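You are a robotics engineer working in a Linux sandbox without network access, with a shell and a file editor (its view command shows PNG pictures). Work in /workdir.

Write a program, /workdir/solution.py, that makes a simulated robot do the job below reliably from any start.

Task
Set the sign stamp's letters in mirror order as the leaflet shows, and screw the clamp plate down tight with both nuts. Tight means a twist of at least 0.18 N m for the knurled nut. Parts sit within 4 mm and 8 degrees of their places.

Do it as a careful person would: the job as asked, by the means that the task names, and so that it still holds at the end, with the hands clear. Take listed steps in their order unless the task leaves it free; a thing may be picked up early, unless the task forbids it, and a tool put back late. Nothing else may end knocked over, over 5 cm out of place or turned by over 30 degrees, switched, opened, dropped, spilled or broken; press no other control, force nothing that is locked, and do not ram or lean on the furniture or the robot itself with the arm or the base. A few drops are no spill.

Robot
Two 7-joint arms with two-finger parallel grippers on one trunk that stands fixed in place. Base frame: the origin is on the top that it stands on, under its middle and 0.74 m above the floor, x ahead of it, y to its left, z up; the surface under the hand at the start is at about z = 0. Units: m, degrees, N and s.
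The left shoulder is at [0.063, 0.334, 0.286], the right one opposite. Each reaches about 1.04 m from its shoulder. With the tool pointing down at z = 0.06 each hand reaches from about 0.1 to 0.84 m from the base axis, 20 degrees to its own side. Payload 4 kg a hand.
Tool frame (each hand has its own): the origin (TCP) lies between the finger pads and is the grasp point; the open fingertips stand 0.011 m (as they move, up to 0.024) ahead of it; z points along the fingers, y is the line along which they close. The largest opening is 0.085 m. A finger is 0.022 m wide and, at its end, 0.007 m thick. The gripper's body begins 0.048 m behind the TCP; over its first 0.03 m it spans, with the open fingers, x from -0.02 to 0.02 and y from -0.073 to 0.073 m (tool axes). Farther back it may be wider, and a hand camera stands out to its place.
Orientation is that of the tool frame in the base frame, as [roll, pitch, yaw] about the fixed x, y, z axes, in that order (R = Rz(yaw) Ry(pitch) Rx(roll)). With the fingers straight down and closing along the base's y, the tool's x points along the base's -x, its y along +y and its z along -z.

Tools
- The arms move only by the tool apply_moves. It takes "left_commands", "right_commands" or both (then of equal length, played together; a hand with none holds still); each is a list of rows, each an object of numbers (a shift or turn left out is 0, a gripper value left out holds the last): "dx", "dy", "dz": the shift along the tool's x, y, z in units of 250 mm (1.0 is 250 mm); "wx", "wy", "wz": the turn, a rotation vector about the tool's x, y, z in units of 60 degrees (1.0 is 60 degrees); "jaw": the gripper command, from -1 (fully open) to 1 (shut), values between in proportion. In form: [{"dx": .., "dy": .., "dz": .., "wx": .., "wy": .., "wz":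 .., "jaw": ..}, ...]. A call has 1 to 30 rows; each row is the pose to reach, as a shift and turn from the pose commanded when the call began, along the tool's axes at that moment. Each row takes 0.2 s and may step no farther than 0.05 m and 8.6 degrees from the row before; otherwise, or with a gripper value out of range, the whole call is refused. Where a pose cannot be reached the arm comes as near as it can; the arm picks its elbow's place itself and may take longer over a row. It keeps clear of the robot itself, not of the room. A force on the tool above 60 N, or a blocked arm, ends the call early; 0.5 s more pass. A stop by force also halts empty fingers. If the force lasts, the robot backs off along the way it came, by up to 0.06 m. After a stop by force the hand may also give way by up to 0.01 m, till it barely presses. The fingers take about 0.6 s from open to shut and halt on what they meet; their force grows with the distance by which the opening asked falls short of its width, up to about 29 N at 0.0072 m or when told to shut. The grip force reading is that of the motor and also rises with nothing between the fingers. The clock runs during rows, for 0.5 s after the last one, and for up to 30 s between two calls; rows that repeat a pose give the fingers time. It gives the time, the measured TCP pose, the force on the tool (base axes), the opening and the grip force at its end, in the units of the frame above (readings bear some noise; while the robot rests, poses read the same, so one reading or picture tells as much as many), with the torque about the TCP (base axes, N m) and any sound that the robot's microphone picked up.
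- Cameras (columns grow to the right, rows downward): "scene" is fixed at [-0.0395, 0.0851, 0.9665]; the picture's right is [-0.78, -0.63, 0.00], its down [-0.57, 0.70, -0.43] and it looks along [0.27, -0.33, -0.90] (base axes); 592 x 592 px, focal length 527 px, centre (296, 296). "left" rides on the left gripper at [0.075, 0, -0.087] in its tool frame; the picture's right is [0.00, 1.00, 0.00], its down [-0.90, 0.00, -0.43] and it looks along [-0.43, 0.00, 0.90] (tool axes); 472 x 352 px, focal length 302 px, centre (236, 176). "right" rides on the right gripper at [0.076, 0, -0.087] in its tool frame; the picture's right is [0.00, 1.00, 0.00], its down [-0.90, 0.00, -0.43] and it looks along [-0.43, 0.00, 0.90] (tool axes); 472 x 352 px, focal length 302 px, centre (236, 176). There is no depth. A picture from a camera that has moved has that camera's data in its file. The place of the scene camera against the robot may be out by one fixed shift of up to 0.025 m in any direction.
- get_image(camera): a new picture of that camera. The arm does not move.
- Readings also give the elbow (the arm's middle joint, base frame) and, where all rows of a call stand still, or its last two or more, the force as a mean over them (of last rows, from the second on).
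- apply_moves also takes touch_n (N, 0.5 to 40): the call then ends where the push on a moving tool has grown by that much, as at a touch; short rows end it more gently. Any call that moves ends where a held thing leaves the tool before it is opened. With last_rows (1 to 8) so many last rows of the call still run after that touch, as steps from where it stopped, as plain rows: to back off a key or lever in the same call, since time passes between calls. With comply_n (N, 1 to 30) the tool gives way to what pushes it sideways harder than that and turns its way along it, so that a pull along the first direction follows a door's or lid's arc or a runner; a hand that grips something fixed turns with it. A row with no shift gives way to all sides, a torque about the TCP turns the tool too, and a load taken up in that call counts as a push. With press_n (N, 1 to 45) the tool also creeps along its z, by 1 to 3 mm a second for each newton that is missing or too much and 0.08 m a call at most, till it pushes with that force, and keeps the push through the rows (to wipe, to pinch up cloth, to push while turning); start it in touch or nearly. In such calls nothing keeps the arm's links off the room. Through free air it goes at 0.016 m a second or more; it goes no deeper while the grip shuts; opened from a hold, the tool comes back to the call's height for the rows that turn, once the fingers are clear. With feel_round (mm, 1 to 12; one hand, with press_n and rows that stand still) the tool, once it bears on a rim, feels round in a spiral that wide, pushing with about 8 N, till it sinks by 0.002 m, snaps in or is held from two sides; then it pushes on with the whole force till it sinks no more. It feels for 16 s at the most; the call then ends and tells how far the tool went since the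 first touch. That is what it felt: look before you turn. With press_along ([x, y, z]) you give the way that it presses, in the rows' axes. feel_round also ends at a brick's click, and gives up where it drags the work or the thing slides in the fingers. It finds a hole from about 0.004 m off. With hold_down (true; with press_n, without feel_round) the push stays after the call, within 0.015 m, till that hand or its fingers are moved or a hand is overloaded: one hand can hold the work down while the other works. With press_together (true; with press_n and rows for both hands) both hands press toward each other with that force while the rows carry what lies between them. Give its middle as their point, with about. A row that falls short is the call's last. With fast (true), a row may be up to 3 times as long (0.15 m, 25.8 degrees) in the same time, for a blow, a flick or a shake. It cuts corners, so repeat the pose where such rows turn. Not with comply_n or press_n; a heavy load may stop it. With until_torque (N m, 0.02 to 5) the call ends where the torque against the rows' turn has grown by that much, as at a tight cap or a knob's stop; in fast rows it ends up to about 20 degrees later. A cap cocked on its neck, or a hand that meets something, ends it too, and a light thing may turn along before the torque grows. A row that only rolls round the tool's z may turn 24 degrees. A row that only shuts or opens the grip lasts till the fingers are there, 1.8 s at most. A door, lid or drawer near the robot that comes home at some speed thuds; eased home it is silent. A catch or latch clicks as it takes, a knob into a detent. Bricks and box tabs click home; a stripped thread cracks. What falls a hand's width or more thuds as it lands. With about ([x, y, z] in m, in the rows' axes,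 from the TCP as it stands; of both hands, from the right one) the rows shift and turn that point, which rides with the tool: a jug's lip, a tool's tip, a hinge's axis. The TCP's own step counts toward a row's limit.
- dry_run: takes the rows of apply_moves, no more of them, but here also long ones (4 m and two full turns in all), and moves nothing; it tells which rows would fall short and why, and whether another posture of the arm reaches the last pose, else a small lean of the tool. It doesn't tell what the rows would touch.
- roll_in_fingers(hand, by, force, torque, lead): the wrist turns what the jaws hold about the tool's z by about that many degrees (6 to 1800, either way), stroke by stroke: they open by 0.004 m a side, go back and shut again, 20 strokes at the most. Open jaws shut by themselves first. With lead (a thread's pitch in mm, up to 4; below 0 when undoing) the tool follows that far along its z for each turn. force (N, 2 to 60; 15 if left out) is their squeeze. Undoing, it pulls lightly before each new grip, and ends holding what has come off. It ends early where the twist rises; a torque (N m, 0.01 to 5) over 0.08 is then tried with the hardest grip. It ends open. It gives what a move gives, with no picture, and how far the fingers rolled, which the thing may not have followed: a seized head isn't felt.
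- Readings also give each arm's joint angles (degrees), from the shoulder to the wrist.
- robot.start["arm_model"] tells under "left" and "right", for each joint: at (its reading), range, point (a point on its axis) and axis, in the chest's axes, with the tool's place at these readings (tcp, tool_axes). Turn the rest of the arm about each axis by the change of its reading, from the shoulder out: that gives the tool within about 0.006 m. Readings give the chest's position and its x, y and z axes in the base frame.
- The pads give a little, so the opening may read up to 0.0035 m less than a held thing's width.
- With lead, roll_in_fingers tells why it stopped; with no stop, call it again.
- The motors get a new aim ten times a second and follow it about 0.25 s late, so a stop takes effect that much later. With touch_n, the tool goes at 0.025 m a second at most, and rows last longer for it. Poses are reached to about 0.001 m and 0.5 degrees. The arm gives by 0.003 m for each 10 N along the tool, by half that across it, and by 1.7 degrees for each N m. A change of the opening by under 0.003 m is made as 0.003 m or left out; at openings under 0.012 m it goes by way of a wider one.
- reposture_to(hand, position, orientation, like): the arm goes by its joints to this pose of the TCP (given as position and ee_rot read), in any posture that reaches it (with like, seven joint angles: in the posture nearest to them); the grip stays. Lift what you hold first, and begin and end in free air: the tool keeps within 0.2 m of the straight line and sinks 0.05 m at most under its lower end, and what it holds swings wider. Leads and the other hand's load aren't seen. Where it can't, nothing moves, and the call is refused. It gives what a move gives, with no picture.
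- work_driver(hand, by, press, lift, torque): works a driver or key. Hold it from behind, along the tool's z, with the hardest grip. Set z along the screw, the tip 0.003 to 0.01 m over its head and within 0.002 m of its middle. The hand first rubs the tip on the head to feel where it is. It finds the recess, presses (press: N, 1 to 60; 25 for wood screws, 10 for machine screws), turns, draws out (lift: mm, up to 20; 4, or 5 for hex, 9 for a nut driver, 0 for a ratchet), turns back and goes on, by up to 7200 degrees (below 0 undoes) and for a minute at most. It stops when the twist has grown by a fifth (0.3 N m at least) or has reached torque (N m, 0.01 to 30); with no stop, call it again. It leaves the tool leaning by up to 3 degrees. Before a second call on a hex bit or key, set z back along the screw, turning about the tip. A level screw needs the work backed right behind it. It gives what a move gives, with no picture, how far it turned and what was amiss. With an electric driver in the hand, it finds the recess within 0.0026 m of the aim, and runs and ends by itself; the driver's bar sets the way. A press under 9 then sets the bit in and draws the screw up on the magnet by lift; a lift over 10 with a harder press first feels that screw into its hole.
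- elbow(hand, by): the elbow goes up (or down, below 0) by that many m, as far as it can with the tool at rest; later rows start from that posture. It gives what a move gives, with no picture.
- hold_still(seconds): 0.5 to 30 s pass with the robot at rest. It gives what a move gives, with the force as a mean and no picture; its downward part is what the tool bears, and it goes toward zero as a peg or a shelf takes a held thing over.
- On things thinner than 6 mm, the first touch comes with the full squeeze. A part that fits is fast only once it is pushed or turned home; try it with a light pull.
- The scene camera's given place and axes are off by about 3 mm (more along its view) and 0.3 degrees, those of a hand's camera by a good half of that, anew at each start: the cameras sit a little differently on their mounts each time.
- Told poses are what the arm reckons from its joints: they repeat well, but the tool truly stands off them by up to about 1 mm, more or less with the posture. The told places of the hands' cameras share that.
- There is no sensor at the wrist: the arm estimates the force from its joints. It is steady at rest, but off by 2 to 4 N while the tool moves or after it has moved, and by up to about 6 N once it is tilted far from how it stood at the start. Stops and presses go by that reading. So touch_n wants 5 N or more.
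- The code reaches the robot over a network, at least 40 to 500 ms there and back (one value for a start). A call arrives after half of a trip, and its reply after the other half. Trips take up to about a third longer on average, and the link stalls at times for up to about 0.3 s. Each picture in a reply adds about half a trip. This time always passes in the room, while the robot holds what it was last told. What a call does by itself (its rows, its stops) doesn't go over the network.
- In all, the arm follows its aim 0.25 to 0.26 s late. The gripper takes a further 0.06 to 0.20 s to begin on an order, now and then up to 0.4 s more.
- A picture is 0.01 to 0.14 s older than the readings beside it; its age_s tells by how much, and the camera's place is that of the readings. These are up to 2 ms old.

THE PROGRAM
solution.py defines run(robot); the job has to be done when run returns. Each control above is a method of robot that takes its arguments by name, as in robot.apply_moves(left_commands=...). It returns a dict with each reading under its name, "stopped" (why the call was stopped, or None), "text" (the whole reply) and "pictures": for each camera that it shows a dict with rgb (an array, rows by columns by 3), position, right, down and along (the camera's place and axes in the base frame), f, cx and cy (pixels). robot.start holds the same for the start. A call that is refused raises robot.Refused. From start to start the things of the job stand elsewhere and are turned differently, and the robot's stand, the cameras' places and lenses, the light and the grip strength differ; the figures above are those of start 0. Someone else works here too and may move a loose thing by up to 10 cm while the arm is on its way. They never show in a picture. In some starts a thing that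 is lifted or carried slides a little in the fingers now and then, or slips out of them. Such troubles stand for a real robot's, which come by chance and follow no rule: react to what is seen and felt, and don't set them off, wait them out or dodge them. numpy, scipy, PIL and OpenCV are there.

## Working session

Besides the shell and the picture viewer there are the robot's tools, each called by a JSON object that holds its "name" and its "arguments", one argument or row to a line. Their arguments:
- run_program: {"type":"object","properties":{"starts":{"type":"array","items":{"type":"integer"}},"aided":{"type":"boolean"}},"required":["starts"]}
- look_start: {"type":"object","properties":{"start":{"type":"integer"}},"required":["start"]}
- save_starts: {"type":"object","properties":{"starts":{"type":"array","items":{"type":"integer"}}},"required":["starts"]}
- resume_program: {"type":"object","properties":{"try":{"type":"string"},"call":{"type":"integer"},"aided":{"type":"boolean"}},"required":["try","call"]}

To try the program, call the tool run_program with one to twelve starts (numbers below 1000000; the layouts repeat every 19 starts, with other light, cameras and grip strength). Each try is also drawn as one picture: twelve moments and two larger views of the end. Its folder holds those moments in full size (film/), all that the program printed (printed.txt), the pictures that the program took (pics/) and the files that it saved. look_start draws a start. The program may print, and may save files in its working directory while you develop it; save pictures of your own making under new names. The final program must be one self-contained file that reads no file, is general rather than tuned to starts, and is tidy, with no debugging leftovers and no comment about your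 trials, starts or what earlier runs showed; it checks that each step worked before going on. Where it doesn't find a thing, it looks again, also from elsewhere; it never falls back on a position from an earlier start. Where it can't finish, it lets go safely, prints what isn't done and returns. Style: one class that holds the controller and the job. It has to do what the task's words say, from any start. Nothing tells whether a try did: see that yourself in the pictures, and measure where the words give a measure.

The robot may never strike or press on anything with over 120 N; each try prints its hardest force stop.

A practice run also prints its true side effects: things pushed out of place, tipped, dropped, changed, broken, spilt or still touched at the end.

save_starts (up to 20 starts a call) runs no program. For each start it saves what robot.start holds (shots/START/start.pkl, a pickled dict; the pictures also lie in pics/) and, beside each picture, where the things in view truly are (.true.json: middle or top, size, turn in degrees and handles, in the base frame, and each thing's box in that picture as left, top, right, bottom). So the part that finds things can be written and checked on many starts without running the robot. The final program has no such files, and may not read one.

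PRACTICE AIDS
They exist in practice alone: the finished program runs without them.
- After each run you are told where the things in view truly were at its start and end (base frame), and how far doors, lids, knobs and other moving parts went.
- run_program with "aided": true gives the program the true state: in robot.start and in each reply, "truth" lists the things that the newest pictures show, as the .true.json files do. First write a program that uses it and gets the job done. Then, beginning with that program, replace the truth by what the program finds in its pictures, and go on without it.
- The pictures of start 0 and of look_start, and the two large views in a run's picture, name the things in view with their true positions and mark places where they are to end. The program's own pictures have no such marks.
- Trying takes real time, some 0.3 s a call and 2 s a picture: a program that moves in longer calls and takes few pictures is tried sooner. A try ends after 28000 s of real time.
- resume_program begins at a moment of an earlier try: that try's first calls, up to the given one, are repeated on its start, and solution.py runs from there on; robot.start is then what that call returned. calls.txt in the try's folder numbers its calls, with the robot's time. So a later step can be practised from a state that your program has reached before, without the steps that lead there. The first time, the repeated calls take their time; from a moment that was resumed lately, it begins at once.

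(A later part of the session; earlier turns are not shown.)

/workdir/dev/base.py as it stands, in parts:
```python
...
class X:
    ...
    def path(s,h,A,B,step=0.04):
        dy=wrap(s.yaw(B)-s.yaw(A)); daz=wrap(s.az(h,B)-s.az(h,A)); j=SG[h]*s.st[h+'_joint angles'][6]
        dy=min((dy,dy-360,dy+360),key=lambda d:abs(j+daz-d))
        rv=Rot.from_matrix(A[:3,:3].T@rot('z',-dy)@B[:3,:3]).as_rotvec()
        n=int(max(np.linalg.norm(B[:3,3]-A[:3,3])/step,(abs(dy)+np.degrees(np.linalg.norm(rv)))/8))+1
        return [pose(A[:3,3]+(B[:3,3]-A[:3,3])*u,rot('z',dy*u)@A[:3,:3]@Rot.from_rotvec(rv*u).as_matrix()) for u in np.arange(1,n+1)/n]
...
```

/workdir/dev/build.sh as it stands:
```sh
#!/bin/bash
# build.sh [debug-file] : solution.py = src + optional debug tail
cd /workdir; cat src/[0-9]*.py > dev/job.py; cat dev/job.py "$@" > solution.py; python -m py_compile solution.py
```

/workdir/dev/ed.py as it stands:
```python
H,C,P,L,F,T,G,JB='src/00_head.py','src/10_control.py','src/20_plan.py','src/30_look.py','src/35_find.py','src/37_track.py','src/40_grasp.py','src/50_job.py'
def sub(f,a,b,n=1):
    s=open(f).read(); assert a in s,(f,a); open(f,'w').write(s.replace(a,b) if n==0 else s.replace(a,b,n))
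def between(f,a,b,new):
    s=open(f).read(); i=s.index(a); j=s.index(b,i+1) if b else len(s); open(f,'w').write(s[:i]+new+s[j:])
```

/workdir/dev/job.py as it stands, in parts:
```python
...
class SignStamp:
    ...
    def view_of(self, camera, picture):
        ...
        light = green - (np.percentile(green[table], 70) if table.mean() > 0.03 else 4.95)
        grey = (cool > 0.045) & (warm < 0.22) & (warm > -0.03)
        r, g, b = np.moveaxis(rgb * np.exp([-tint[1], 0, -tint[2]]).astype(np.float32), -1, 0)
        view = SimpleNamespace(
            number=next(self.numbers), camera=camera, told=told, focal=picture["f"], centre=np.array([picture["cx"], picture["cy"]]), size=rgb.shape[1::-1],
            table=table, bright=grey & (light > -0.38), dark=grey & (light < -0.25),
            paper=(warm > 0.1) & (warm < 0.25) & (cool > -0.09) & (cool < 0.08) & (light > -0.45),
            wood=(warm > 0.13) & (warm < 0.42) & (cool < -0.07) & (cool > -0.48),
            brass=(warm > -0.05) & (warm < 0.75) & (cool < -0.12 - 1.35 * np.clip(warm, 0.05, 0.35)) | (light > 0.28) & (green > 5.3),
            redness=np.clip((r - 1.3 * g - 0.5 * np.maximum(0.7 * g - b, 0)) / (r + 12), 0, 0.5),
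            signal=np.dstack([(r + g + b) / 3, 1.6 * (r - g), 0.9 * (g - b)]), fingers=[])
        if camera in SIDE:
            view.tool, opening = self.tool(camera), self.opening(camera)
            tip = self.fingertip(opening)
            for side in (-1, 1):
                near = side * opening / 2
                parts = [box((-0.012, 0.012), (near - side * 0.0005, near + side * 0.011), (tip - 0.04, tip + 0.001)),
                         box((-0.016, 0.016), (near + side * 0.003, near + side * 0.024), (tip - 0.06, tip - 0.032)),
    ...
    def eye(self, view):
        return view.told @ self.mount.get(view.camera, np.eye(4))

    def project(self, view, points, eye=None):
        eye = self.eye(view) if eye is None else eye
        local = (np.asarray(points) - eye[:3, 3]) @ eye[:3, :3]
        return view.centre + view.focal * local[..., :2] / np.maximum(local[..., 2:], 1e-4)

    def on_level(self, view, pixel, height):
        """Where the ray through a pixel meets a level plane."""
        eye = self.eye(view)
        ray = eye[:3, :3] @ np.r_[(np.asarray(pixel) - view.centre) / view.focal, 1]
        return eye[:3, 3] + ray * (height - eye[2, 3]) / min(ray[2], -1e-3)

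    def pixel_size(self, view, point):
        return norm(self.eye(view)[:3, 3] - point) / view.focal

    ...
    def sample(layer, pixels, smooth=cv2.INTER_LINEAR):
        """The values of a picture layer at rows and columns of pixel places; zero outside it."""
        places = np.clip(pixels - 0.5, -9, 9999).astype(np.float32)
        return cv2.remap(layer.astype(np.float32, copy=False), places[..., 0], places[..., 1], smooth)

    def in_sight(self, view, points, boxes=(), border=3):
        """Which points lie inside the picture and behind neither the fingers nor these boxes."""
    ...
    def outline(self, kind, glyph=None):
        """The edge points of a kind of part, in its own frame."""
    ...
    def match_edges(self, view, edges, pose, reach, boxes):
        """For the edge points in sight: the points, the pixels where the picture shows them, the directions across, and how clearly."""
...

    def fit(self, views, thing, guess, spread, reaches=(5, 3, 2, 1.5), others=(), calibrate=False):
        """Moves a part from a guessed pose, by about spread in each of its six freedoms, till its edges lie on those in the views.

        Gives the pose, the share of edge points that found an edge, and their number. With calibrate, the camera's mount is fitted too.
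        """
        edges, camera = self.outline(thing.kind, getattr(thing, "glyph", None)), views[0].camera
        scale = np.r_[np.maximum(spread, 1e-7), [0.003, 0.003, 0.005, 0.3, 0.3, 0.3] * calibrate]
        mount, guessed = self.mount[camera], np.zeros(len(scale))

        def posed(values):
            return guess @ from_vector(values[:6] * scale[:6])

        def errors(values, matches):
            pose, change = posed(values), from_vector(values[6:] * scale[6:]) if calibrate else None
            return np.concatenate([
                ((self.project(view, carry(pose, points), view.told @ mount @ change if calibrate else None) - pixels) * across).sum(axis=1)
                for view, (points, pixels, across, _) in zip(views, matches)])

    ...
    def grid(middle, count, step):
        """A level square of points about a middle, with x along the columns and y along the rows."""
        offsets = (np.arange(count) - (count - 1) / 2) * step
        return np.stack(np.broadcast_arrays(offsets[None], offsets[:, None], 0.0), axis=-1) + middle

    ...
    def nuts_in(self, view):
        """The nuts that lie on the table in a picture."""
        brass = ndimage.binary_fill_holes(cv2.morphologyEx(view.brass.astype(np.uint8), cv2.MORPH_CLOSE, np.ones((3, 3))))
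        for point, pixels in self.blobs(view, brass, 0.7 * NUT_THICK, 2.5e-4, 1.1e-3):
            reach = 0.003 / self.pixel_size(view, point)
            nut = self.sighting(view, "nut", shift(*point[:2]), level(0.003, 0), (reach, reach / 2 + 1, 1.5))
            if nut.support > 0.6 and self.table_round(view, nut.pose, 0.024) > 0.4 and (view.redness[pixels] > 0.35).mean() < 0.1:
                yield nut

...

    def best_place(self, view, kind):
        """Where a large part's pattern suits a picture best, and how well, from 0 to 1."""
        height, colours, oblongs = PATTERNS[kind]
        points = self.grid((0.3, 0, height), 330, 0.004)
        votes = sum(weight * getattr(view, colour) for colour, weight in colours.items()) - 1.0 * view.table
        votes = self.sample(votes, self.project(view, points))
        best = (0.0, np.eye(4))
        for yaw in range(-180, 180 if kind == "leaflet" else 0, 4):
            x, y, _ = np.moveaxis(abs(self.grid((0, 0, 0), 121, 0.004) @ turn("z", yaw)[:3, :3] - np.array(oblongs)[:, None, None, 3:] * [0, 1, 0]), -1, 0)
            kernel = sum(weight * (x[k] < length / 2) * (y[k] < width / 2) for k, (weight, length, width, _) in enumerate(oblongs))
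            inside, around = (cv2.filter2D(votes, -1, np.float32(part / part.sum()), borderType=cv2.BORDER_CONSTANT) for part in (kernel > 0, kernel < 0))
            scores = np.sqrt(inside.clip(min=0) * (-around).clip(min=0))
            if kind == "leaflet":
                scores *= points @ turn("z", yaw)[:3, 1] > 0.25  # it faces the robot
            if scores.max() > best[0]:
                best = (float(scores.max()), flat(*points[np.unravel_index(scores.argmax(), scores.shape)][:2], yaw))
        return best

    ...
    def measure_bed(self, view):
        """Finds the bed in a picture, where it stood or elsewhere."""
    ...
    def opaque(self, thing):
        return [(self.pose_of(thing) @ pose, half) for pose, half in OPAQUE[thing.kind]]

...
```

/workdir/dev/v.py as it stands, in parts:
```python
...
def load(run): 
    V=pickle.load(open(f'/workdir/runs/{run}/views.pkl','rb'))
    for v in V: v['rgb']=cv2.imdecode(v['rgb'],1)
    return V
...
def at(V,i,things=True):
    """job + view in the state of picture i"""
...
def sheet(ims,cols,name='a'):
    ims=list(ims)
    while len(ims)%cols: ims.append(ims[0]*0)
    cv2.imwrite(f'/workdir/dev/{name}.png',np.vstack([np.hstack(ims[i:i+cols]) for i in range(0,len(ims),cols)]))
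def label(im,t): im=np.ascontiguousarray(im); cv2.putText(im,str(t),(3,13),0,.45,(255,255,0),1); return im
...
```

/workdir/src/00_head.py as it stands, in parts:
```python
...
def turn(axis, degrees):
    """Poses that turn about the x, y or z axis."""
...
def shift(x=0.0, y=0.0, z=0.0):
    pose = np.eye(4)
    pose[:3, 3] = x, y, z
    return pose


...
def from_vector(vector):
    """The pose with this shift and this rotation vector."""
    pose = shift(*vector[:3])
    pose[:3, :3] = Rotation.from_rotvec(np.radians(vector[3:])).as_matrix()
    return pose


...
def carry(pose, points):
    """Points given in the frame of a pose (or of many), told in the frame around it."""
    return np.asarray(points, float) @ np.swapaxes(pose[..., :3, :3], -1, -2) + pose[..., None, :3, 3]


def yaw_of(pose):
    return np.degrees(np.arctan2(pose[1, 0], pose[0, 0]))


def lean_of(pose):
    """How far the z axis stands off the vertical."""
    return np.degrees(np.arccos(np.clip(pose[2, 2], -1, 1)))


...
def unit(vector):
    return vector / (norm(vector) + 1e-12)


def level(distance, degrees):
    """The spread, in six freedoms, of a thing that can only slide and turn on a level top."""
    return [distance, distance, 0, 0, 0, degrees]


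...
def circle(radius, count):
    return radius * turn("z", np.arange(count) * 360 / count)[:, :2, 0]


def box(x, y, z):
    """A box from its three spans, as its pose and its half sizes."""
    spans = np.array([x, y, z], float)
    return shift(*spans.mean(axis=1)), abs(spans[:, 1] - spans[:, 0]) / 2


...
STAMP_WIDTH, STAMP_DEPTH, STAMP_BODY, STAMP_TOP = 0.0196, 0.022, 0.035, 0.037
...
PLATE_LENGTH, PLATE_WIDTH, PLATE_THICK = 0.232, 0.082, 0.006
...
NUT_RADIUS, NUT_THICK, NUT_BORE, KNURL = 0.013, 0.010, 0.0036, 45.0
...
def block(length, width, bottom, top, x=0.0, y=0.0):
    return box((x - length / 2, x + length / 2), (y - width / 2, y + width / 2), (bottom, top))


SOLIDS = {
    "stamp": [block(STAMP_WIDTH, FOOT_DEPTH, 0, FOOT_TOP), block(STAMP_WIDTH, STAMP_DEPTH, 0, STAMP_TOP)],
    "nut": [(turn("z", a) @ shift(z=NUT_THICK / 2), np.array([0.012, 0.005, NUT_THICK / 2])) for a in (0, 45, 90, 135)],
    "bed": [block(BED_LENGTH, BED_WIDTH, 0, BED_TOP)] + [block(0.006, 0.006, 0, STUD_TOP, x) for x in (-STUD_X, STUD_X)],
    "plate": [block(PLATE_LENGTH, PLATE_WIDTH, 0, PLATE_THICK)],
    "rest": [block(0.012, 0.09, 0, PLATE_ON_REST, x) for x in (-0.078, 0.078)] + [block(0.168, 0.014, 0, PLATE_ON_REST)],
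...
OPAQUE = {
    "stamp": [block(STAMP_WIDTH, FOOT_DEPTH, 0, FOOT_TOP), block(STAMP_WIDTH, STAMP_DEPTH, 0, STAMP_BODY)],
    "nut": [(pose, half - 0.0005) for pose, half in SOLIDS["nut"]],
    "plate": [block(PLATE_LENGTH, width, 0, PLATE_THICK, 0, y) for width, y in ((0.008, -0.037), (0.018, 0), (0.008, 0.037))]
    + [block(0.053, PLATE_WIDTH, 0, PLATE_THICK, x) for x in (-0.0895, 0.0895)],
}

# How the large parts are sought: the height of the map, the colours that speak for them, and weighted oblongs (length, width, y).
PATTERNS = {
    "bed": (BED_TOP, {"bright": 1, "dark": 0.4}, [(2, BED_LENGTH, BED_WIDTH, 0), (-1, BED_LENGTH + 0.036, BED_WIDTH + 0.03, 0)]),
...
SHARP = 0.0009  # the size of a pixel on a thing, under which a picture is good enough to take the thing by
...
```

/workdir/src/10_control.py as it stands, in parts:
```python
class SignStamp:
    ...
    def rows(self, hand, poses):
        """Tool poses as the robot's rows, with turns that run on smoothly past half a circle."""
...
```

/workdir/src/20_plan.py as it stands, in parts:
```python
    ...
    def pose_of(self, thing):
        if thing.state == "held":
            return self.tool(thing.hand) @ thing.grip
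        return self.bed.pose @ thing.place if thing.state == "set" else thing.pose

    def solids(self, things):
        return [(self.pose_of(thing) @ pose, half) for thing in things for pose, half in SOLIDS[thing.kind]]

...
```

View /workdir/dev/a.png

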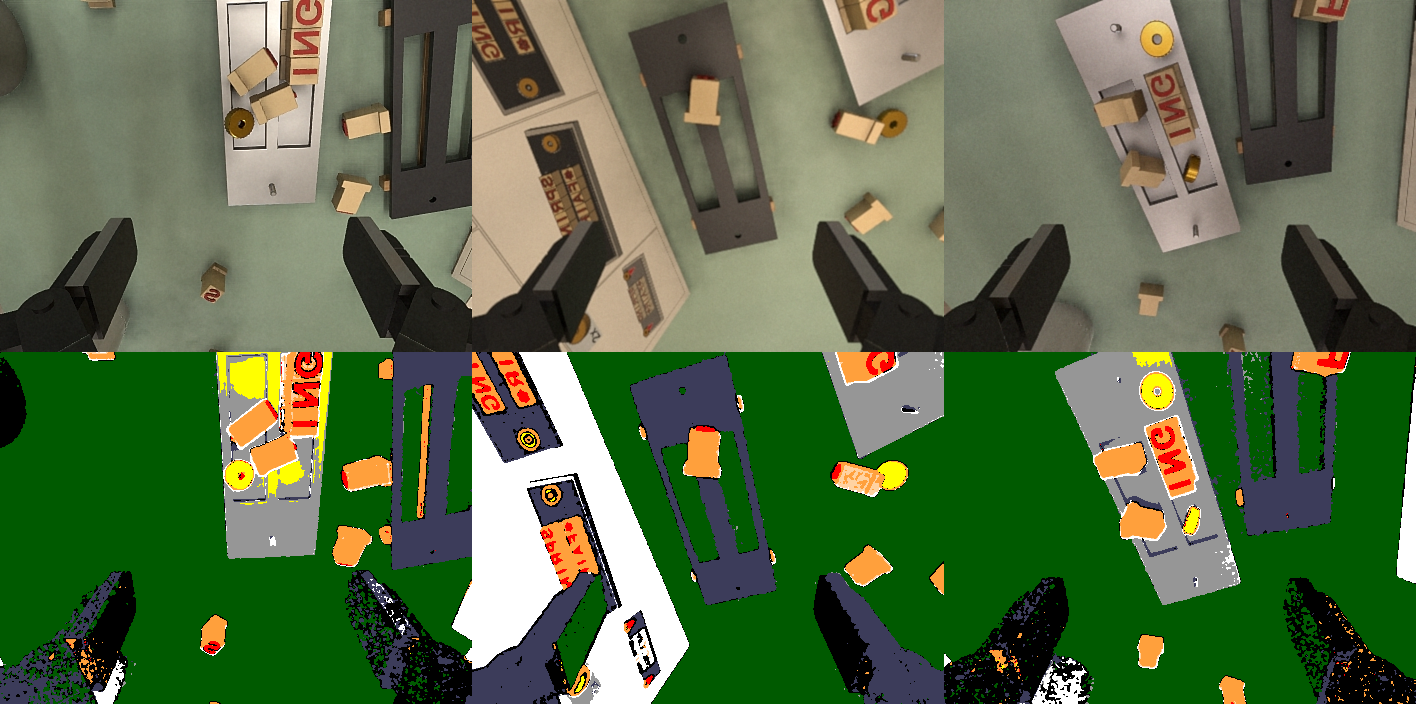

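```bash
cd /workdir && cat > /tmp/e1.py <<'EOF'
import sys; sys.path.insert(0,'dev')
from ed import *
sub(H,"def box(x, y, z):",'''def corners_of(boxes):
    return np.array([carry(pose, np.array(list(itertools.product((-1, 1), repeat=3))) * half) for pose, half in boxes])


def box(x, y, z):''')
sub(H,"\n# How the large parts are sought",'''GLYPH_BOX = block(0.016, 0.018, STAMP_BODY, STAMP_TOP)
MIDDLE = {"stamp": 0.018, "nut": NUT_THICK / 2, "plate": PLATE_THICK / 2}

# The ways in which a small part can lie, each with the turn about the vertical after which it looks the same.
LIES = {"stamp": [(np.eye(4), 180), (turn("y", 90), 360), (turn("x", 98), 360), (turn("x", 180), 180)],
        "nut": [(np.eye(4), 1), (turn("x", 90), 180)]}

# How the large parts are sought''')
sub(L,"""            brass=(warm > -0.05) & (warm < 0.75) & (cool < -0.12 - 1.35 * np.clip(warm, 0.05, 0.35)) | (light > 0.28) & (green > 5.3),
""","""            brass=(warm > -0.05) & (warm < 0.75) & (cool < -0.12 - 1.35 * np.clip(warm, 0.05, 0.35)),
            glare=(light > 0.28) & (green > 5.3),
""")
sub(F,"view.brass.astype(np.uint8)","np.uint8(view.brass | view.glare)")
sub(L,"others=(), calibrate=False):","others=(), calibrate=False, about=None):")
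sub(L,"""        Gives the pose, the share of edge points that found an edge, and their number. With calibrate, the camera's mount is fitted too.
""","""        The freedoms are those of the part's own frame, or of about. With calibrate, the camera's mount is fitted too.
        Gives the pose, the share of edge points that found an edge, and their number.
""")
sub(L,"""        def posed(values):
            return guess @ from_vector(values[:6] * scale[:6])
""","""        about = guess if about is None else about
        seat = inv(about) @ guess

        def posed(values):
            return about @ from_vector(values[:6] * scale[:6]) @ seat
""")
sub(L,"np.zeros(len(scale))\n\n        about","np.zeros(len(scale))\n        about")
sub(F,"    def best_place(self",'''    def cover(self, view, boxes, window=None):
        """The pixels that boxes cover, in a picture or in a window (left, top, size) on it."""
        corner, size = (window[:2], (window[2],) * 2) if window else ((0, 0), view.size[::-1])
        mask = np.zeros(size, np.uint8)
        for corners in corners_of(boxes):
            pixels = np.clip(self.project(view, corners) - corner - 0.5, -2000, 2000)
            cv2.fillConvexPoly(mask, cv2.convexHull(np.int32(pixels * 8)), 1, shift=3)
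        return mask

    @staticmethod
    def settled(kind, pose, floor=0.0):
        """The pose shifted up or down till the part rests on a floor."""
        return shift(z=floor - corners_of(SOLIDS[kind] if kind != "stamp" else OPAQUE[kind] + [GLYPH_BOX]).reshape(-1, 3).dot(pose[2, :3]).min() - pose[2, 3]) @ pose

    def floors(self, view, pixel):
        """The heights of the tops that a thing seen at this pixel may rest on."""
        heights = {0.0}
        for pose, half in self.solids(self.known("plate") + self.known(state=("set", "fixed"))):
            top = pose[2, 3] + half[2]
            if top < 0.06 and half[0] > 0.005 and np.all(abs(carry(inv(pose), [self.on_level(view, pixel, top + 0.01)])[0, :2]) < half[:2] + 0.008):
                heights.add(round(top, 3))
        return heights

    def best_shift(self, view, kind, pose, votes, reach):
        """Shifts a part's shape, and its glyph, over maps of votes by up to reach pixels; gives the best mean vote and the shift."""
        middle = carry(pose, [[0, 0, MIDDLE[kind]]])[0]
        half = int(0.028 / self.pixel_size(view, middle) * 1.3)
        left, top = np.int32(self.project(view, middle)) - half
        window = (left, top, 2 * half)
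        shapes = [self.cover(view, [(pose @ part, size) for part, size in OPAQUE[kind]], window)]
        if kind == "stamp":
            facing = pose[:3, 2] @ (self.eye(view)[:3, 3] - middle) > 0.017
            shapes.append(self.cover(view, [(pose @ GLYPH_BOX[0], GLYPH_BOX[1])], window) & (1 if facing else 1 - shapes[0]))
        pixels = self.grid(np.array([left + half, top + half, 0]), 2 * (half + reach), 1)[..., :2]
        sums = sum(cv2.matchTemplate(self.sample(layer, pixels), np.float32(shape), cv2.TM_CCORR) for layer, shape in zip(votes, shapes))
        _, best, _, place = cv2.minMaxLoc(sums)
        return best, shapes[0].sum(), np.subtract(place, reach)

    def strays_in(self, view, kind, known):
        """Stamps or nuts that lie anyhow and anywhere, as after a fall; the known things are left out."""
        red = view.redness > 0.13
        own = view.wood | red if kind == "stamp" else ndimage.binary_closing(view.brass, np.ones((5, 5)))
        known = [thing for thing in known if thing.kind not in ("bed", "plate", "leaflet")]
        free = cv2.dilate(self.cover(view, view.fingers + self.solids(known)), np.ones((3, 3))) == 0
        votes = [(2.0 * own - 1 + (view.paper & ~own if kind == "stamp" else view.glare & ~own)) * free, (3.0 * red - 0.7) * free]
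        _, _, stats, middles = cv2.connectedComponentsWithStats(np.uint8(ndimage.binary_opening(own & free, np.ones((3, 3)))))
        for area, pixel in zip(stats[1:, 4], middles[1:] + 0.5):
            point = self.on_level(view, pixel, 0.02)
            size = self.pixel_size(view, point)
            if not (1.5e-4 < area * size ** 2 < 3.5e-3 and size < 0.0014 and self.in_sight(view, point[None], self.solids([self.leaflet] if self.leaflet else [])).all()):
                continue
            guesses = []
            for floor, (lie, period) in itertools.product(self.floors(view, pixel), LIES[kind]):
                for yaw in range(0, period, 12):
                    pose = self.settled(kind, turn("z", yaw) @ lie, floor)
                    middle = carry(pose, [[0, 0, MIDDLE[kind]]])[0]
                    pose = shift(*self.on_level(view, pixel, middle[2]) - middle) @ pose
                    score, _, step = self.best_shift(view, kind, pose, votes, int(0.012 / size))
                    guesses.append((score, shift(*self.on_level(view, pixel + step, middle[2]) - self.on_level(view, pixel, middle[2])) @ pose))
            readings = []
            for _, pose in sorted(guesses, key=lambda guess: -guess[0])[:12]:
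                for spread, bonus in ((level(0.002, 6), 0.1), ([0.002, 0.002, 0.003, 12, 12, 6], 0.0)):
                    thing = SimpleNamespace(kind=kind, glyph=None, state="loose", blur=SHARP, seen_in=view.number)
                    thing.pose, thing.support, thing.evidence = self.fit(
                        [view], thing, pose, spread, (0.003 / size, 0.002 / size + 1, 2, 1.5), about=shift(*carry(pose, [[0, 0, MIDDLE[kind]]])[0]))
                    score, covered, _ = self.best_shift(view, kind, thing.pose, votes, 1)
                    thing.filled, thing.bonus = score / covered, bonus
                    readings.append((thing.support + bonus + 2 * score / max(area, covered), thing))
            _, thing = max(readings, key=lambda reading: reading[0])
            yield thing

    def best_place(self''')
EOF
python /tmp/e1.py; bash dev/build.sh; cat > dev/t11.py <<'EOF'
import sys,time; sys.path.insert(0,'/workdir/dev')
from v import *
ims=[]; rows=[]
def wire(J,w,t,z=3,half=42):
    im=cv2.resize(w.rgb[...,::-1],None,fx=z,fy=z,interpolation=cv2.INTER_CUBIC)
    P,px,ac,cl=J.match_edges(w,J.outline(t.kind),t.pose,1.5,[(t.pose@a,b) for a,b in OPAQUE['stamp'] if t.kind=='stamp'])
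    for u,m,c in zip(J.project(w,carry(t.pose,P)),px,cl): cv2.circle(im,tuple(((u*z-.5)*16).astype(int).tolist()),14,(255,0,0) if c>.3 and norm(u-m)<1 else (0,255,255),-1,cv2.LINE_AA,4)
    u=J.project(w,carry(t.pose,[[0,0,.037*(t.kind=='stamp')]]))[0]*z; cv2.circle(im,(int(u[0]),int(u[1])),4,(0,255,0),1)
    c=J.project(w,carry(t.pose,[[0,0,MIDDLE[t.kind]]]))[0]*z
    return cv2.getRectSubPix(im,(half*2*z,half*2*z),(float(c[0]),float(c[1])))
if __name__=='__main__':
  for r in ('022_start4','022_start7','022_start10'):
    V=load(r)
    for i in [i for i,v in enumerate(V) if 'drop' in v][::int(sys.argv[1])]:
        J,w=at(V,i); t0=time.process_time()
        kn=J.known(state=('loose','set','fixed'))
        out=[t for k in('stamp','nut') for t in J.strays_in(w,k,kn)]; dt=time.process_time()-t0
        T=[t for t in V[i]['truth'] if 'stamp' in t['name'] or 'nut' in t['name']]
        for t in out:
            m=carry(t.pose,[[0,0,.0185 if t.kind=='stamp' else .005]])[0]
            tr=min([x for x in T if t.kind in x['name']] or [dict(centre=[9,9,9],name='-')],key=lambda x:norm(m-x['centre']))
            e=norm(m-tr['centre'])*1e3; tl=lean_of(t.pose); tt=tr.get('tilt',0)
            if t.kind=='nut': tl=min(tl,180-tl); tt=min(tt,180-tt)
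            rows.append(dict(r=r,i=i,kind=t.kind,e=e,dt=abs(tl-tt),tl=tl,tt=tt,sup=t.support,ev=t.evidence,fill=t.filled,bonus=t.bonus,cpu=dt,px=J.pixel_size(w,m),z=tr['centre'][2],im=wire(J,w,t,2)))
  pickle.dump(rows,open('/tmp/t11.pkl','wb'))
  good=[x for x in rows if x['e']<4 and x['dt']<12]; bad=[x for x in rows if not(x['e']<4 and x['dt']<12)]
  print(len(good),len(bad),'cpu',np.percentile([x['cpu'] for x in rows],[50,100]))
  for k in('stamp','nut'):
    g=[x for x in good if x['kind']==k]
    if g: print(k,len(g),'sup',np.percentile([x['sup'] for x in g],[0,5,25,50]),'fill',np.percentile([x['fill'] for x in g],[0,5,25,50]),'ev',np.percentile([x['ev'] for x in g],[0,5,25,50]),'e',np.percentile([x['e'] for x in g],[50,90]))
  bad.sort(key=lambda x:-x['sup']-x['fill'])
  sheet([label(label(x['im'],'%s:%d e%.0f t%.0f/%.0f'%(x['r'][9:],x['i'],x['e'],x['tl'],x['tt']))[::-1],'')[::-1].copy() for x in bad[:32]],8)
  print([(round(x['sup'],2),round(x['fill'],2),x['ev']) for x in bad[:32]])
EOF
time python dev/t11.py 2
```

```text
106 66 cpu [1.876 3.169]
stamp 92 sup [0.641 0.776 0.871 0.919] fill [0.268 0.476 0.798 0.888] ev [ 42.    64.1   90.75 105.  ] e [1.862 2.755]
nut 14 sup [0.655 0.764 0.868 0.919] fill [0.282 0.493 0.773 0.81 ] ev [49.   49.   60.25 64.5 ] e [1.312 1.828]
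[(0.87, np.float64(1.14), 92), (0.59, np.float64(1.27), 91), (0.89, np.float64(0.94), 93), (0.94, np.float64(0.85), 32), (0.99, np.float64(0.8), 77), (0.83, np.float64(0.95), 65), (0.91, np.float64(0.86), 82), (0.84, np.float64(0.94), 123), (0.89, np.float64(0.87), 37), (0.83, np.float64(0.93), 92), (0.85, np.float64(0.9), 126), (0.76, np.float64(0.98), 34), (0.85, np.float64(0.88), 104), (0.8, np.float64(0.91), 126), (0.83, np.float64(0.86), 36), (0.76, np.float64(0.92), 126), (0.87, np.float64(0.77), 92), (0.98, np.float64(0.66), 46), (0.79, np.float64(0.85), 103), (0.95, np.float64(0.69), 127), (0.69, np.float64(0.93), 93), (0.63, np.float64(0.97), 106), (0.86, np.float64(0.73), 68), (0.69, np.float64(0.89), 84), (0.7, np.float64(0.88), 85), (0.98, np.float64(0.59), 126), (0.65, np.float64(0.92), 102), (0.87, np.float64(0.69), 77), (0.63, np.float64(0.93), 126), (0.79, np.float64(0.74), 54), (0.58, np.float64(0.95), 96), (0.74, np.float64(0.78), 106)]
real	1m14.602s
user	1m12.826s
sys	0m0.307s
```

View /workdir/dev/a.png

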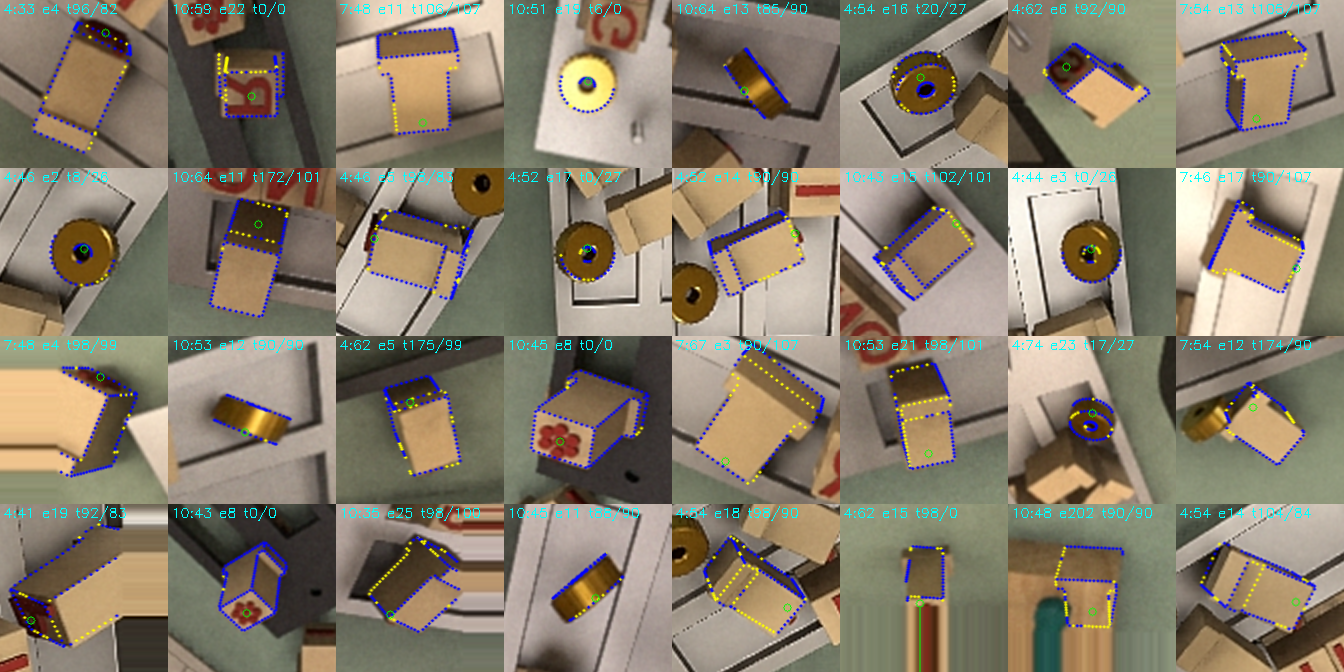

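```bash
cd /workdir && cat > /tmp/e1.py <<'EOF'
import sys; sys.path.insert(0,'dev')
from ed import *
between(F,"    @staticmethod\n    def settled","    def best_place(self",'''    @staticmethod
    def middle(kind, pose):
        return pose[:3, 3] + MIDDLE[kind] * pose[:3, 2]

    @staticmethod
    def settled(kind, pose, floor=0.0):
        """The pose shifted up or down till the part rests on a floor."""
        boxes = OPAQUE[kind] + [GLYPH_BOX] if kind == "stamp" else SOLIDS[kind]
        return shift(z=floor - corners_of([(pose @ part, half) for part, half in boxes])[..., 2].min()) @ pose

    def floors(self, view, pixel):
        """The heights of the tops that a thing seen at this pixel may rest on."""
        heights, least = {0.0}, 0.0
        for pose, half in self.solids(self.known("plate") + self.known(state=("set", "fixed"))):
            top = round(pose[2, 3] + half[2] - 0.001, 3)
            outside = max(abs(carry(inv(pose), [self.on_level(view, pixel, top + 0.01)])[0, :2]) - half[:2])
            if top < 0.06 and half[0] > 0.005 and outside < 0.008:
                heights.add(top)
                least = max(least, top * (outside < -0.012))
        return [height for height in heights if height >= least]

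    def votes_for(self, view, kind, known):
        """Maps that speak for and against a kind of part and its glyph; they are silent on the fingers and on known things."""
        red = view.redness > 0.13
        own = view.wood | red if kind == "stamp" else ndimage.binary_closing(view.brass, np.ones((5, 5)))
        unsure = ~own & (view.paper if kind == "stamp" else view.glare)
        known = [thing for thing in known if thing.kind not in ("bed", "plate", "leaflet")]
        free = cv2.dilate(self.cover(view, view.fingers + self.solids(known)), np.ones((3, 3))) == 0
        return np.float32([2.0 * own - 1 + unsure, 3.0 * red - 0.7]) * free

    def best_shift(self, view, votes, kind, pose, reach):
        """Shifts a part's shape over the votes by up to reach pixels; gives the best sum, the shape's area and the shift."""
        middle = self.middle(kind, pose)
        half = int(0.036 / self.pixel_size(view, middle))
        left, top = np.int32(self.project(view, middle)) - half
        window = (left, top, 2 * half)
        shapes = [self.cover(view, [(pose @ part, size) for part, size in OPAQUE[kind]], window)]
        if kind == "stamp":
            facing = pose[:3, 2] @ (self.eye(view)[:3, 3] - middle) > STAMP_BODY - MIDDLE[kind]
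            shapes.append(self.cover(view, [(pose @ GLYPH_BOX[0], GLYPH_BOX[1])], window) & (1 if facing else 1 - shapes[0]))
        pixels = self.grid(np.array([left + half, top + half, 0]), 2 * (half + reach), 1)[..., :2]
        sums = sum(cv2.matchTemplate(self.sample(layer, pixels), np.float32(shape), cv2.TM_CCORR) for layer, shape in zip(votes, shapes))
        _, best, _, place = cv2.minMaxLoc(sums)
        return best, max(shapes[0].sum(), 1), np.subtract(place, reach)

    def rough_poses(self, view, votes, kind, pixel):
        """The dozen ways of lying that suit a patch of a picture best."""
        guesses = []
        for floor, (lie, period) in itertools.product(self.floors(view, pixel), LIES[kind]):
            lying = self.settled(kind, lie, floor)
            height = self.middle(kind, lying)[2]
            for yaw in range(0, period, 12):
                pose = turn("z", yaw) @ lying
                point = self.on_level(view, pixel, height)
                pose = shift(*point - self.middle(kind, pose)) @ pose
                score, _, step = self.best_shift(view, votes, kind, pose, int(0.012 / self.pixel_size(view, point)))
                guesses.append((score, shift(*self.on_level(view, pixel + step, height) - point) @ pose))
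        return [pose for _, pose in sorted(guesses, key=lambda guess: -guess[0])[:12]]

    def read_stray(self, kind, guess, sights, free):
        """A part fitted to sights (a view, its votes and the patch's area); it rests level unless it is free to lean."""
        thing, views = SimpleNamespace(kind=kind, glyph=None, state="loose", blur=SHARP, sights=sights), [sight[0] for sight in sights]
        middle, thing.seen_in = self.middle(kind, guess), views[0].number
        size = self.pixel_size(views[0], middle)
        spread = [0.002, 0.002, 0.003, 12, 12, 6] if free else level(0.002, 6)
        thing.pose, thing.support, thing.evidence = self.fit(views, thing, guess, spread, (0.003 / size + 1, 0.002 / size + 1, 2, 1.5), about=shift(*middle))
        sums = [(*self.best_shift(view, votes, kind, thing.pose, 1)[:2], area) for view, votes, area in sights]
        thing.filled = np.mean([score / max(covered, area) for score, covered, area in sums])
        thing.merit = thing.support + 1.5 * thing.filled - 0.06 * free - 0.15 * (thing.pose[2, 2] < -0.8)
        return thing

    def crossing(self, first, point, second, other):
        """The point on one camera's ray through a point that is nearest to another's ray; the point itself if the rays hardly differ."""
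        eyes = self.eye(first)[:3, 3], self.eye(second)[:3, 3]
        rays = np.array([unit(point - eyes[0]), -unit(other - eyes[1])])
        return eyes[0] + rays[0] * np.linalg.lstsq(rays.T, eyes[1] - eyes[0], rcond=None)[0][0] if rays[0] @ rays[1] > -0.975 else point

    def strays_in(self, view, kind, known, earlier):
        """Stamps or nuts that lie anyhow, as after a fall. One that was seen earlier is fitted to those pictures too."""
        votes, backdrop = self.votes_for(view, kind, known), self.solids([self.leaflet] if self.leaflet else [])
        _, _, stats, middles = cv2.connectedComponentsWithStats(np.uint8(ndimage.binary_opening(votes[0] > 0.5, np.ones((3, 3)))))
        for area, pixel in zip(stats[1:, 4], middles[1:] + 0.5):
            point = self.on_level(view, pixel, 0.02)
            size = self.pixel_size(view, point)
            if not (1.5e-4 < area * size ** 2 < 4e-3 and size < 0.0014 and self.in_sight(view, point[None], backdrop, 0.014 / size)[0]):
                continue
            sight, guesses = (view, votes, area), self.rough_poses(view, votes, kind, pixel)
            thing = max((self.read_stray(kind, pose, [sight], free) for pose in guesses for free in (False, True)), key=lambda thing: thing.merit)
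            for old in earlier:
                there = self.middle(kind, old.pose)
                if old.kind == kind and norm(self.project(view, there) - pixel) * size < 0.022:
                    starts = [thing.pose, *guesses, shift(*self.middle(kind, thing.pose) - there) @ old.pose]
                    starts = [shift(*self.crossing(view, self.middle(kind, pose), old.sights[0][0], there) - self.middle(kind, pose)) @ pose for pose in starts]
                    both = max((self.read_stray(kind, pose, [sight, *old.sights[:2]], True) for pose in (*starts, old.pose)), key=lambda thing: thing.merit)
                    thing = both if both.support > max(0.62, thing.support - 0.25) else thing
            if thing.support > 0.7 - 0.08 * (len(thing.sights) > 1) and thing.filled > 0.35:
                yield thing

''')
EOF
python /tmp/e1.py; bash dev/build.sh; cat > dev/t12.py <<'EOF'
import sys,time; sys.path.insert(0,'/workdir/dev')
from t11 import *
from multiprocessing import Pool
def work(r):
    rows=[]; V=load(r); last=None; earlier=[]
    for i in [i for i,v in enumerate(V) if 'drop' in v]:
        if V[i]['drop']!=last: earlier=[]; last=V[i]['drop']
        J,w=at(V,i); t0=time.process_time()
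        kn=J.known(state=('loose','set','fixed'))
        out=[t for k in('stamp','nut') for t in J.strays_in(w,k,kn,earlier)]; dt=time.process_time()-t0; earlier=out
        T=[t for t in V[i]['truth'] if 'stamp' in t['name'] or 'nut' in t['name']]
        for t in out:
            m=carry(t.pose,[[0,0,.0185 if t.kind=='stamp' else .005]])[0]
            tr=min([x for x in T if t.kind in x['name']] or [dict(centre=[9,9,9],name='-')],key=lambda x:norm(m-x['centre']))
            e=norm(m-tr['centre'])*1e3; tl=lean_of(t.pose); tt=tr.get('tilt',0)
            if t.kind=='nut': tl=min(tl,180-tl); tt=min(tt,180-tt)
            rows.append(dict(r=r,i=i,n=len(t.sights),kind=t.kind,e=e,dt=abs(tl-tt),tl=tl,tt=tt,sup=t.support,ev=t.evidence,fill=t.filled,cpu=dt,px=J.pixel_size(w,m),z=tr['centre'][2],im=wire(J,w,t,2)))
    return rows
if __name__=='__main__':
    cv2.setNumThreads(1)
    rows=sum(Pool(2).map(work,('022_start4','022_start7','022_start10')),[])
    ok=lambda x:x['e']<5 and x['dt']<16
    print('cpu',np.percentile([x['cpu'] for x in rows],[50,100]))
    for k in('stamp','nut'):
      for n in (1,2,3):
        a=[x for x in rows if x['kind']==k and x['n']==n]; g=[x for x in a if ok(x)]
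        if g: print(k,n,len(g),'/',len(a),'sup',np.percentile([x['sup'] for x in g],[0,5,50]),'fill',np.percentile([x['fill'] for x in g],[0,5,50]),'e',np.percentile([x['e'] for x in g],[50,90]),'dt',np.percentile([x['dt'] for x in g],[50,90]))
    bad=sorted([x for x in rows if not ok(x)],key=lambda x:-x['n'])
    sheet([label(x['im'],'%s:%d n%d e%.0f t%.0f/%.0f'%(x['r'][9:],x['i'],x['n'],x['e'],x['tl'],x['tt'])) for x in bad[:32]],8)
    print([(round(x['sup'],2),round(float(x['fill']),2)) for x in bad[:32]])
EOF
time OMP_NUM_THREADS=1 OPENBLAS_NUM_THREADS=1 python dev/t12.py
```

```text
cpu [1.616 3.108]
stamp 1 101 / 107 sup [0.71  0.765 0.936] fill [0.368 0.463 0.908] e [1.992 3.592] dt [0.41  3.025]
stamp 2 63 / 63 sup [0.648 0.806 0.912] fill [0.37  0.501 0.863] e [2.079 2.971] dt [0.65  2.966]
stamp 3 54 / 54 sup [0.78  0.822 0.899] fill [0.436 0.618 0.894] e [1.821 2.564] dt [0.647 1.494]
nut 1 11 / 19 sup [0.823 0.84  0.955] fill [0.607 0.61  0.786] e [1.886 2.624] dt [2.935 7.312]
nut 2 13 / 13 sup [0.785 0.785 0.918] fill [0.411 0.454 0.836] e [2.11  2.377] dt [3.682 6.763]
nut 3 10 / 10 sup [0.832 0.842 0.942] fill [0.381 0.553 0.83 ] e [1.261 2.016] dt [3.001 4.267]
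[(0.81, 0.88), (0.76, 0.89), (0.82, 0.84), (0.92, 0.87), (0.82, 0.76), (0.74, 0.91), (0.89, 0.78), (0.79, 0.75), (0.97, 0.6), (0.8, 0.74), (0.8, 0.46), (0.88, 0.38), (0.7, 0.47), (0.83, 0.6)]
real	1m26.581s
user	2m11.349s
sys	0m0.301s
```

View /workdir/dev/a.png

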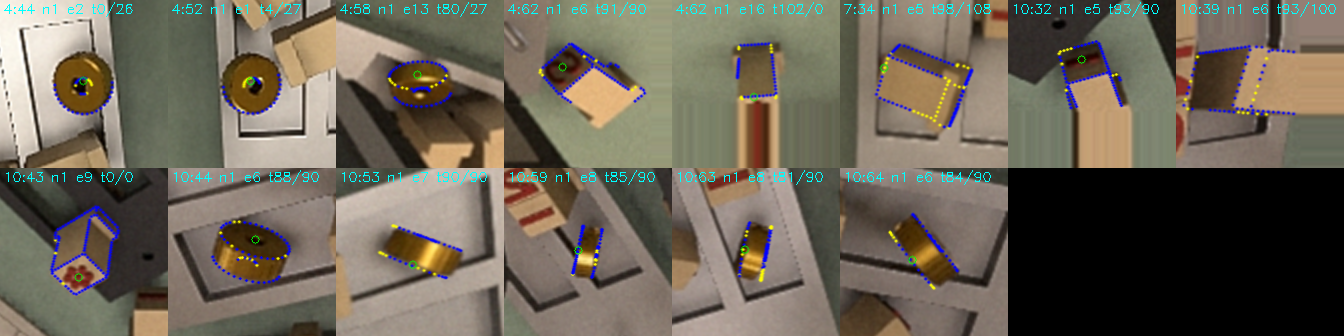

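```bash
cd /workdir && grep -hE "check (nut|plate)" -B1 runs/021_start[56]/log.txt | grep -v "^--" | cut -c1-140; cat > dev/t13.py <<'EOF'
import sys,re; sys.path.insert(0,'/workdir/dev')
from v import *
def over(J,w,items,z=1.5):
    im=cv2.resize(w.rgb[...,::-1],None,fx=z,fy=z,interpolation=cv2.INTER_CUBIC)
    for t,pose,others in items:
        P,px,ac,cl=J.match_edges(w,J.outline(t.kind,t.glyph),pose,1.5,others)
        for u,m,c in zip(J.project(w,carry(pose,P)),px,cl): cv2.circle(im,tuple(((u*z-.5)*16).astype(int).tolist()),18,(255,0,0) if c>.3 and norm(u-m)<1 else (0,255,255),-1,cv2.LINE_AA,4)
    return im
if __name__=='__main__':
    ims=[]
    for r in ('021_start5','021_start6'):
        V=load(r); L=open(f'runs/{r}/log.txt').read()
        for i in map(int,re.findall(r'bed view(\d+) .*\n.*check nut',L)):
            J,w=at(V,i); J.measure_bed(w); S=J.known(state=('set',)); O=lambda x:[s for t in S if t is not x for s in J.opaque(t)]
            tb=[t for t in V[i]['truth'] if t['name']=='type bed'][0]; print(r,i,J.bed.pose[:2,3],yaw_of(J.bed.pose),tb['centre'],tb['yaw'])
            ims.append(over(J,w,[(J.bed,J.bed.pose,O(None))]+[(t,J.pose_of(t),O(t)) for t in S if t.kind!='stamp']))
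    sheet(ims,2)
EOF
python dev/t13.py
```

```text
413  567.2   bed view69 True [0.2, -6.4, -0.8] sup [0.9224 156]
413  567.2   check plate None 0.9241 [1.34, -0.21, -0.56, 0.01, 0.57, 0.38]
534  752.4   bed view72 True [2.1, -0.0, -0.4] sup [0.8796 113]
534  752.4   check nut None 0.6719 [1.74, 2.43, 0.15, -0.08, 0.03, 0.0]
658  951.8   bed view78 True [0.4, 0.9, -0.4] sup [0.7961 79]
658  951.8   check nut None 0.8413 [0.3856, 0.034, 0.0288, -0.0079, 0.0699, -0.0002]
301  444.5   bed view56 True [0.0, 0.6, -0.1] sup [0.9971 107]
301  444.5   check plate None 0.962 [1.0, 0.11, -0.19, 0.11, -0.05, -0.18]
406  614.5   bed view59 True [-0.7, 0.3, -0.5] sup [1 78]
406  614.5   check nut None 0.8889 [0.4651, 0.4672, 0.0022, 0.0005, 0.0383, -0.0001]
523  811.6   bed view64 False [0.0, 0.0, -0.0] sup [0.5225 125]
523  811.6   check nut None 0.8033 [-1.78, 0.76, 0.08, 0.01, 0.01, -0.0]
021_start5 72 [0.304 0.157] -136.02137135892366 [0.306, 0.158, 0.018] -136.0
021_start5 78 [0.305 0.155] -136.40637837289887 [0.304, 0.156, 0.018] -136.0
021_start6 59 [0.292 0.012] -91.43402619428637 [0.29, 0.012, 0.018] -92.0
021_start6 64 [0.289 0.014] -90.57078509387847 [0.29, 0.013, 0.018] -92.0
```

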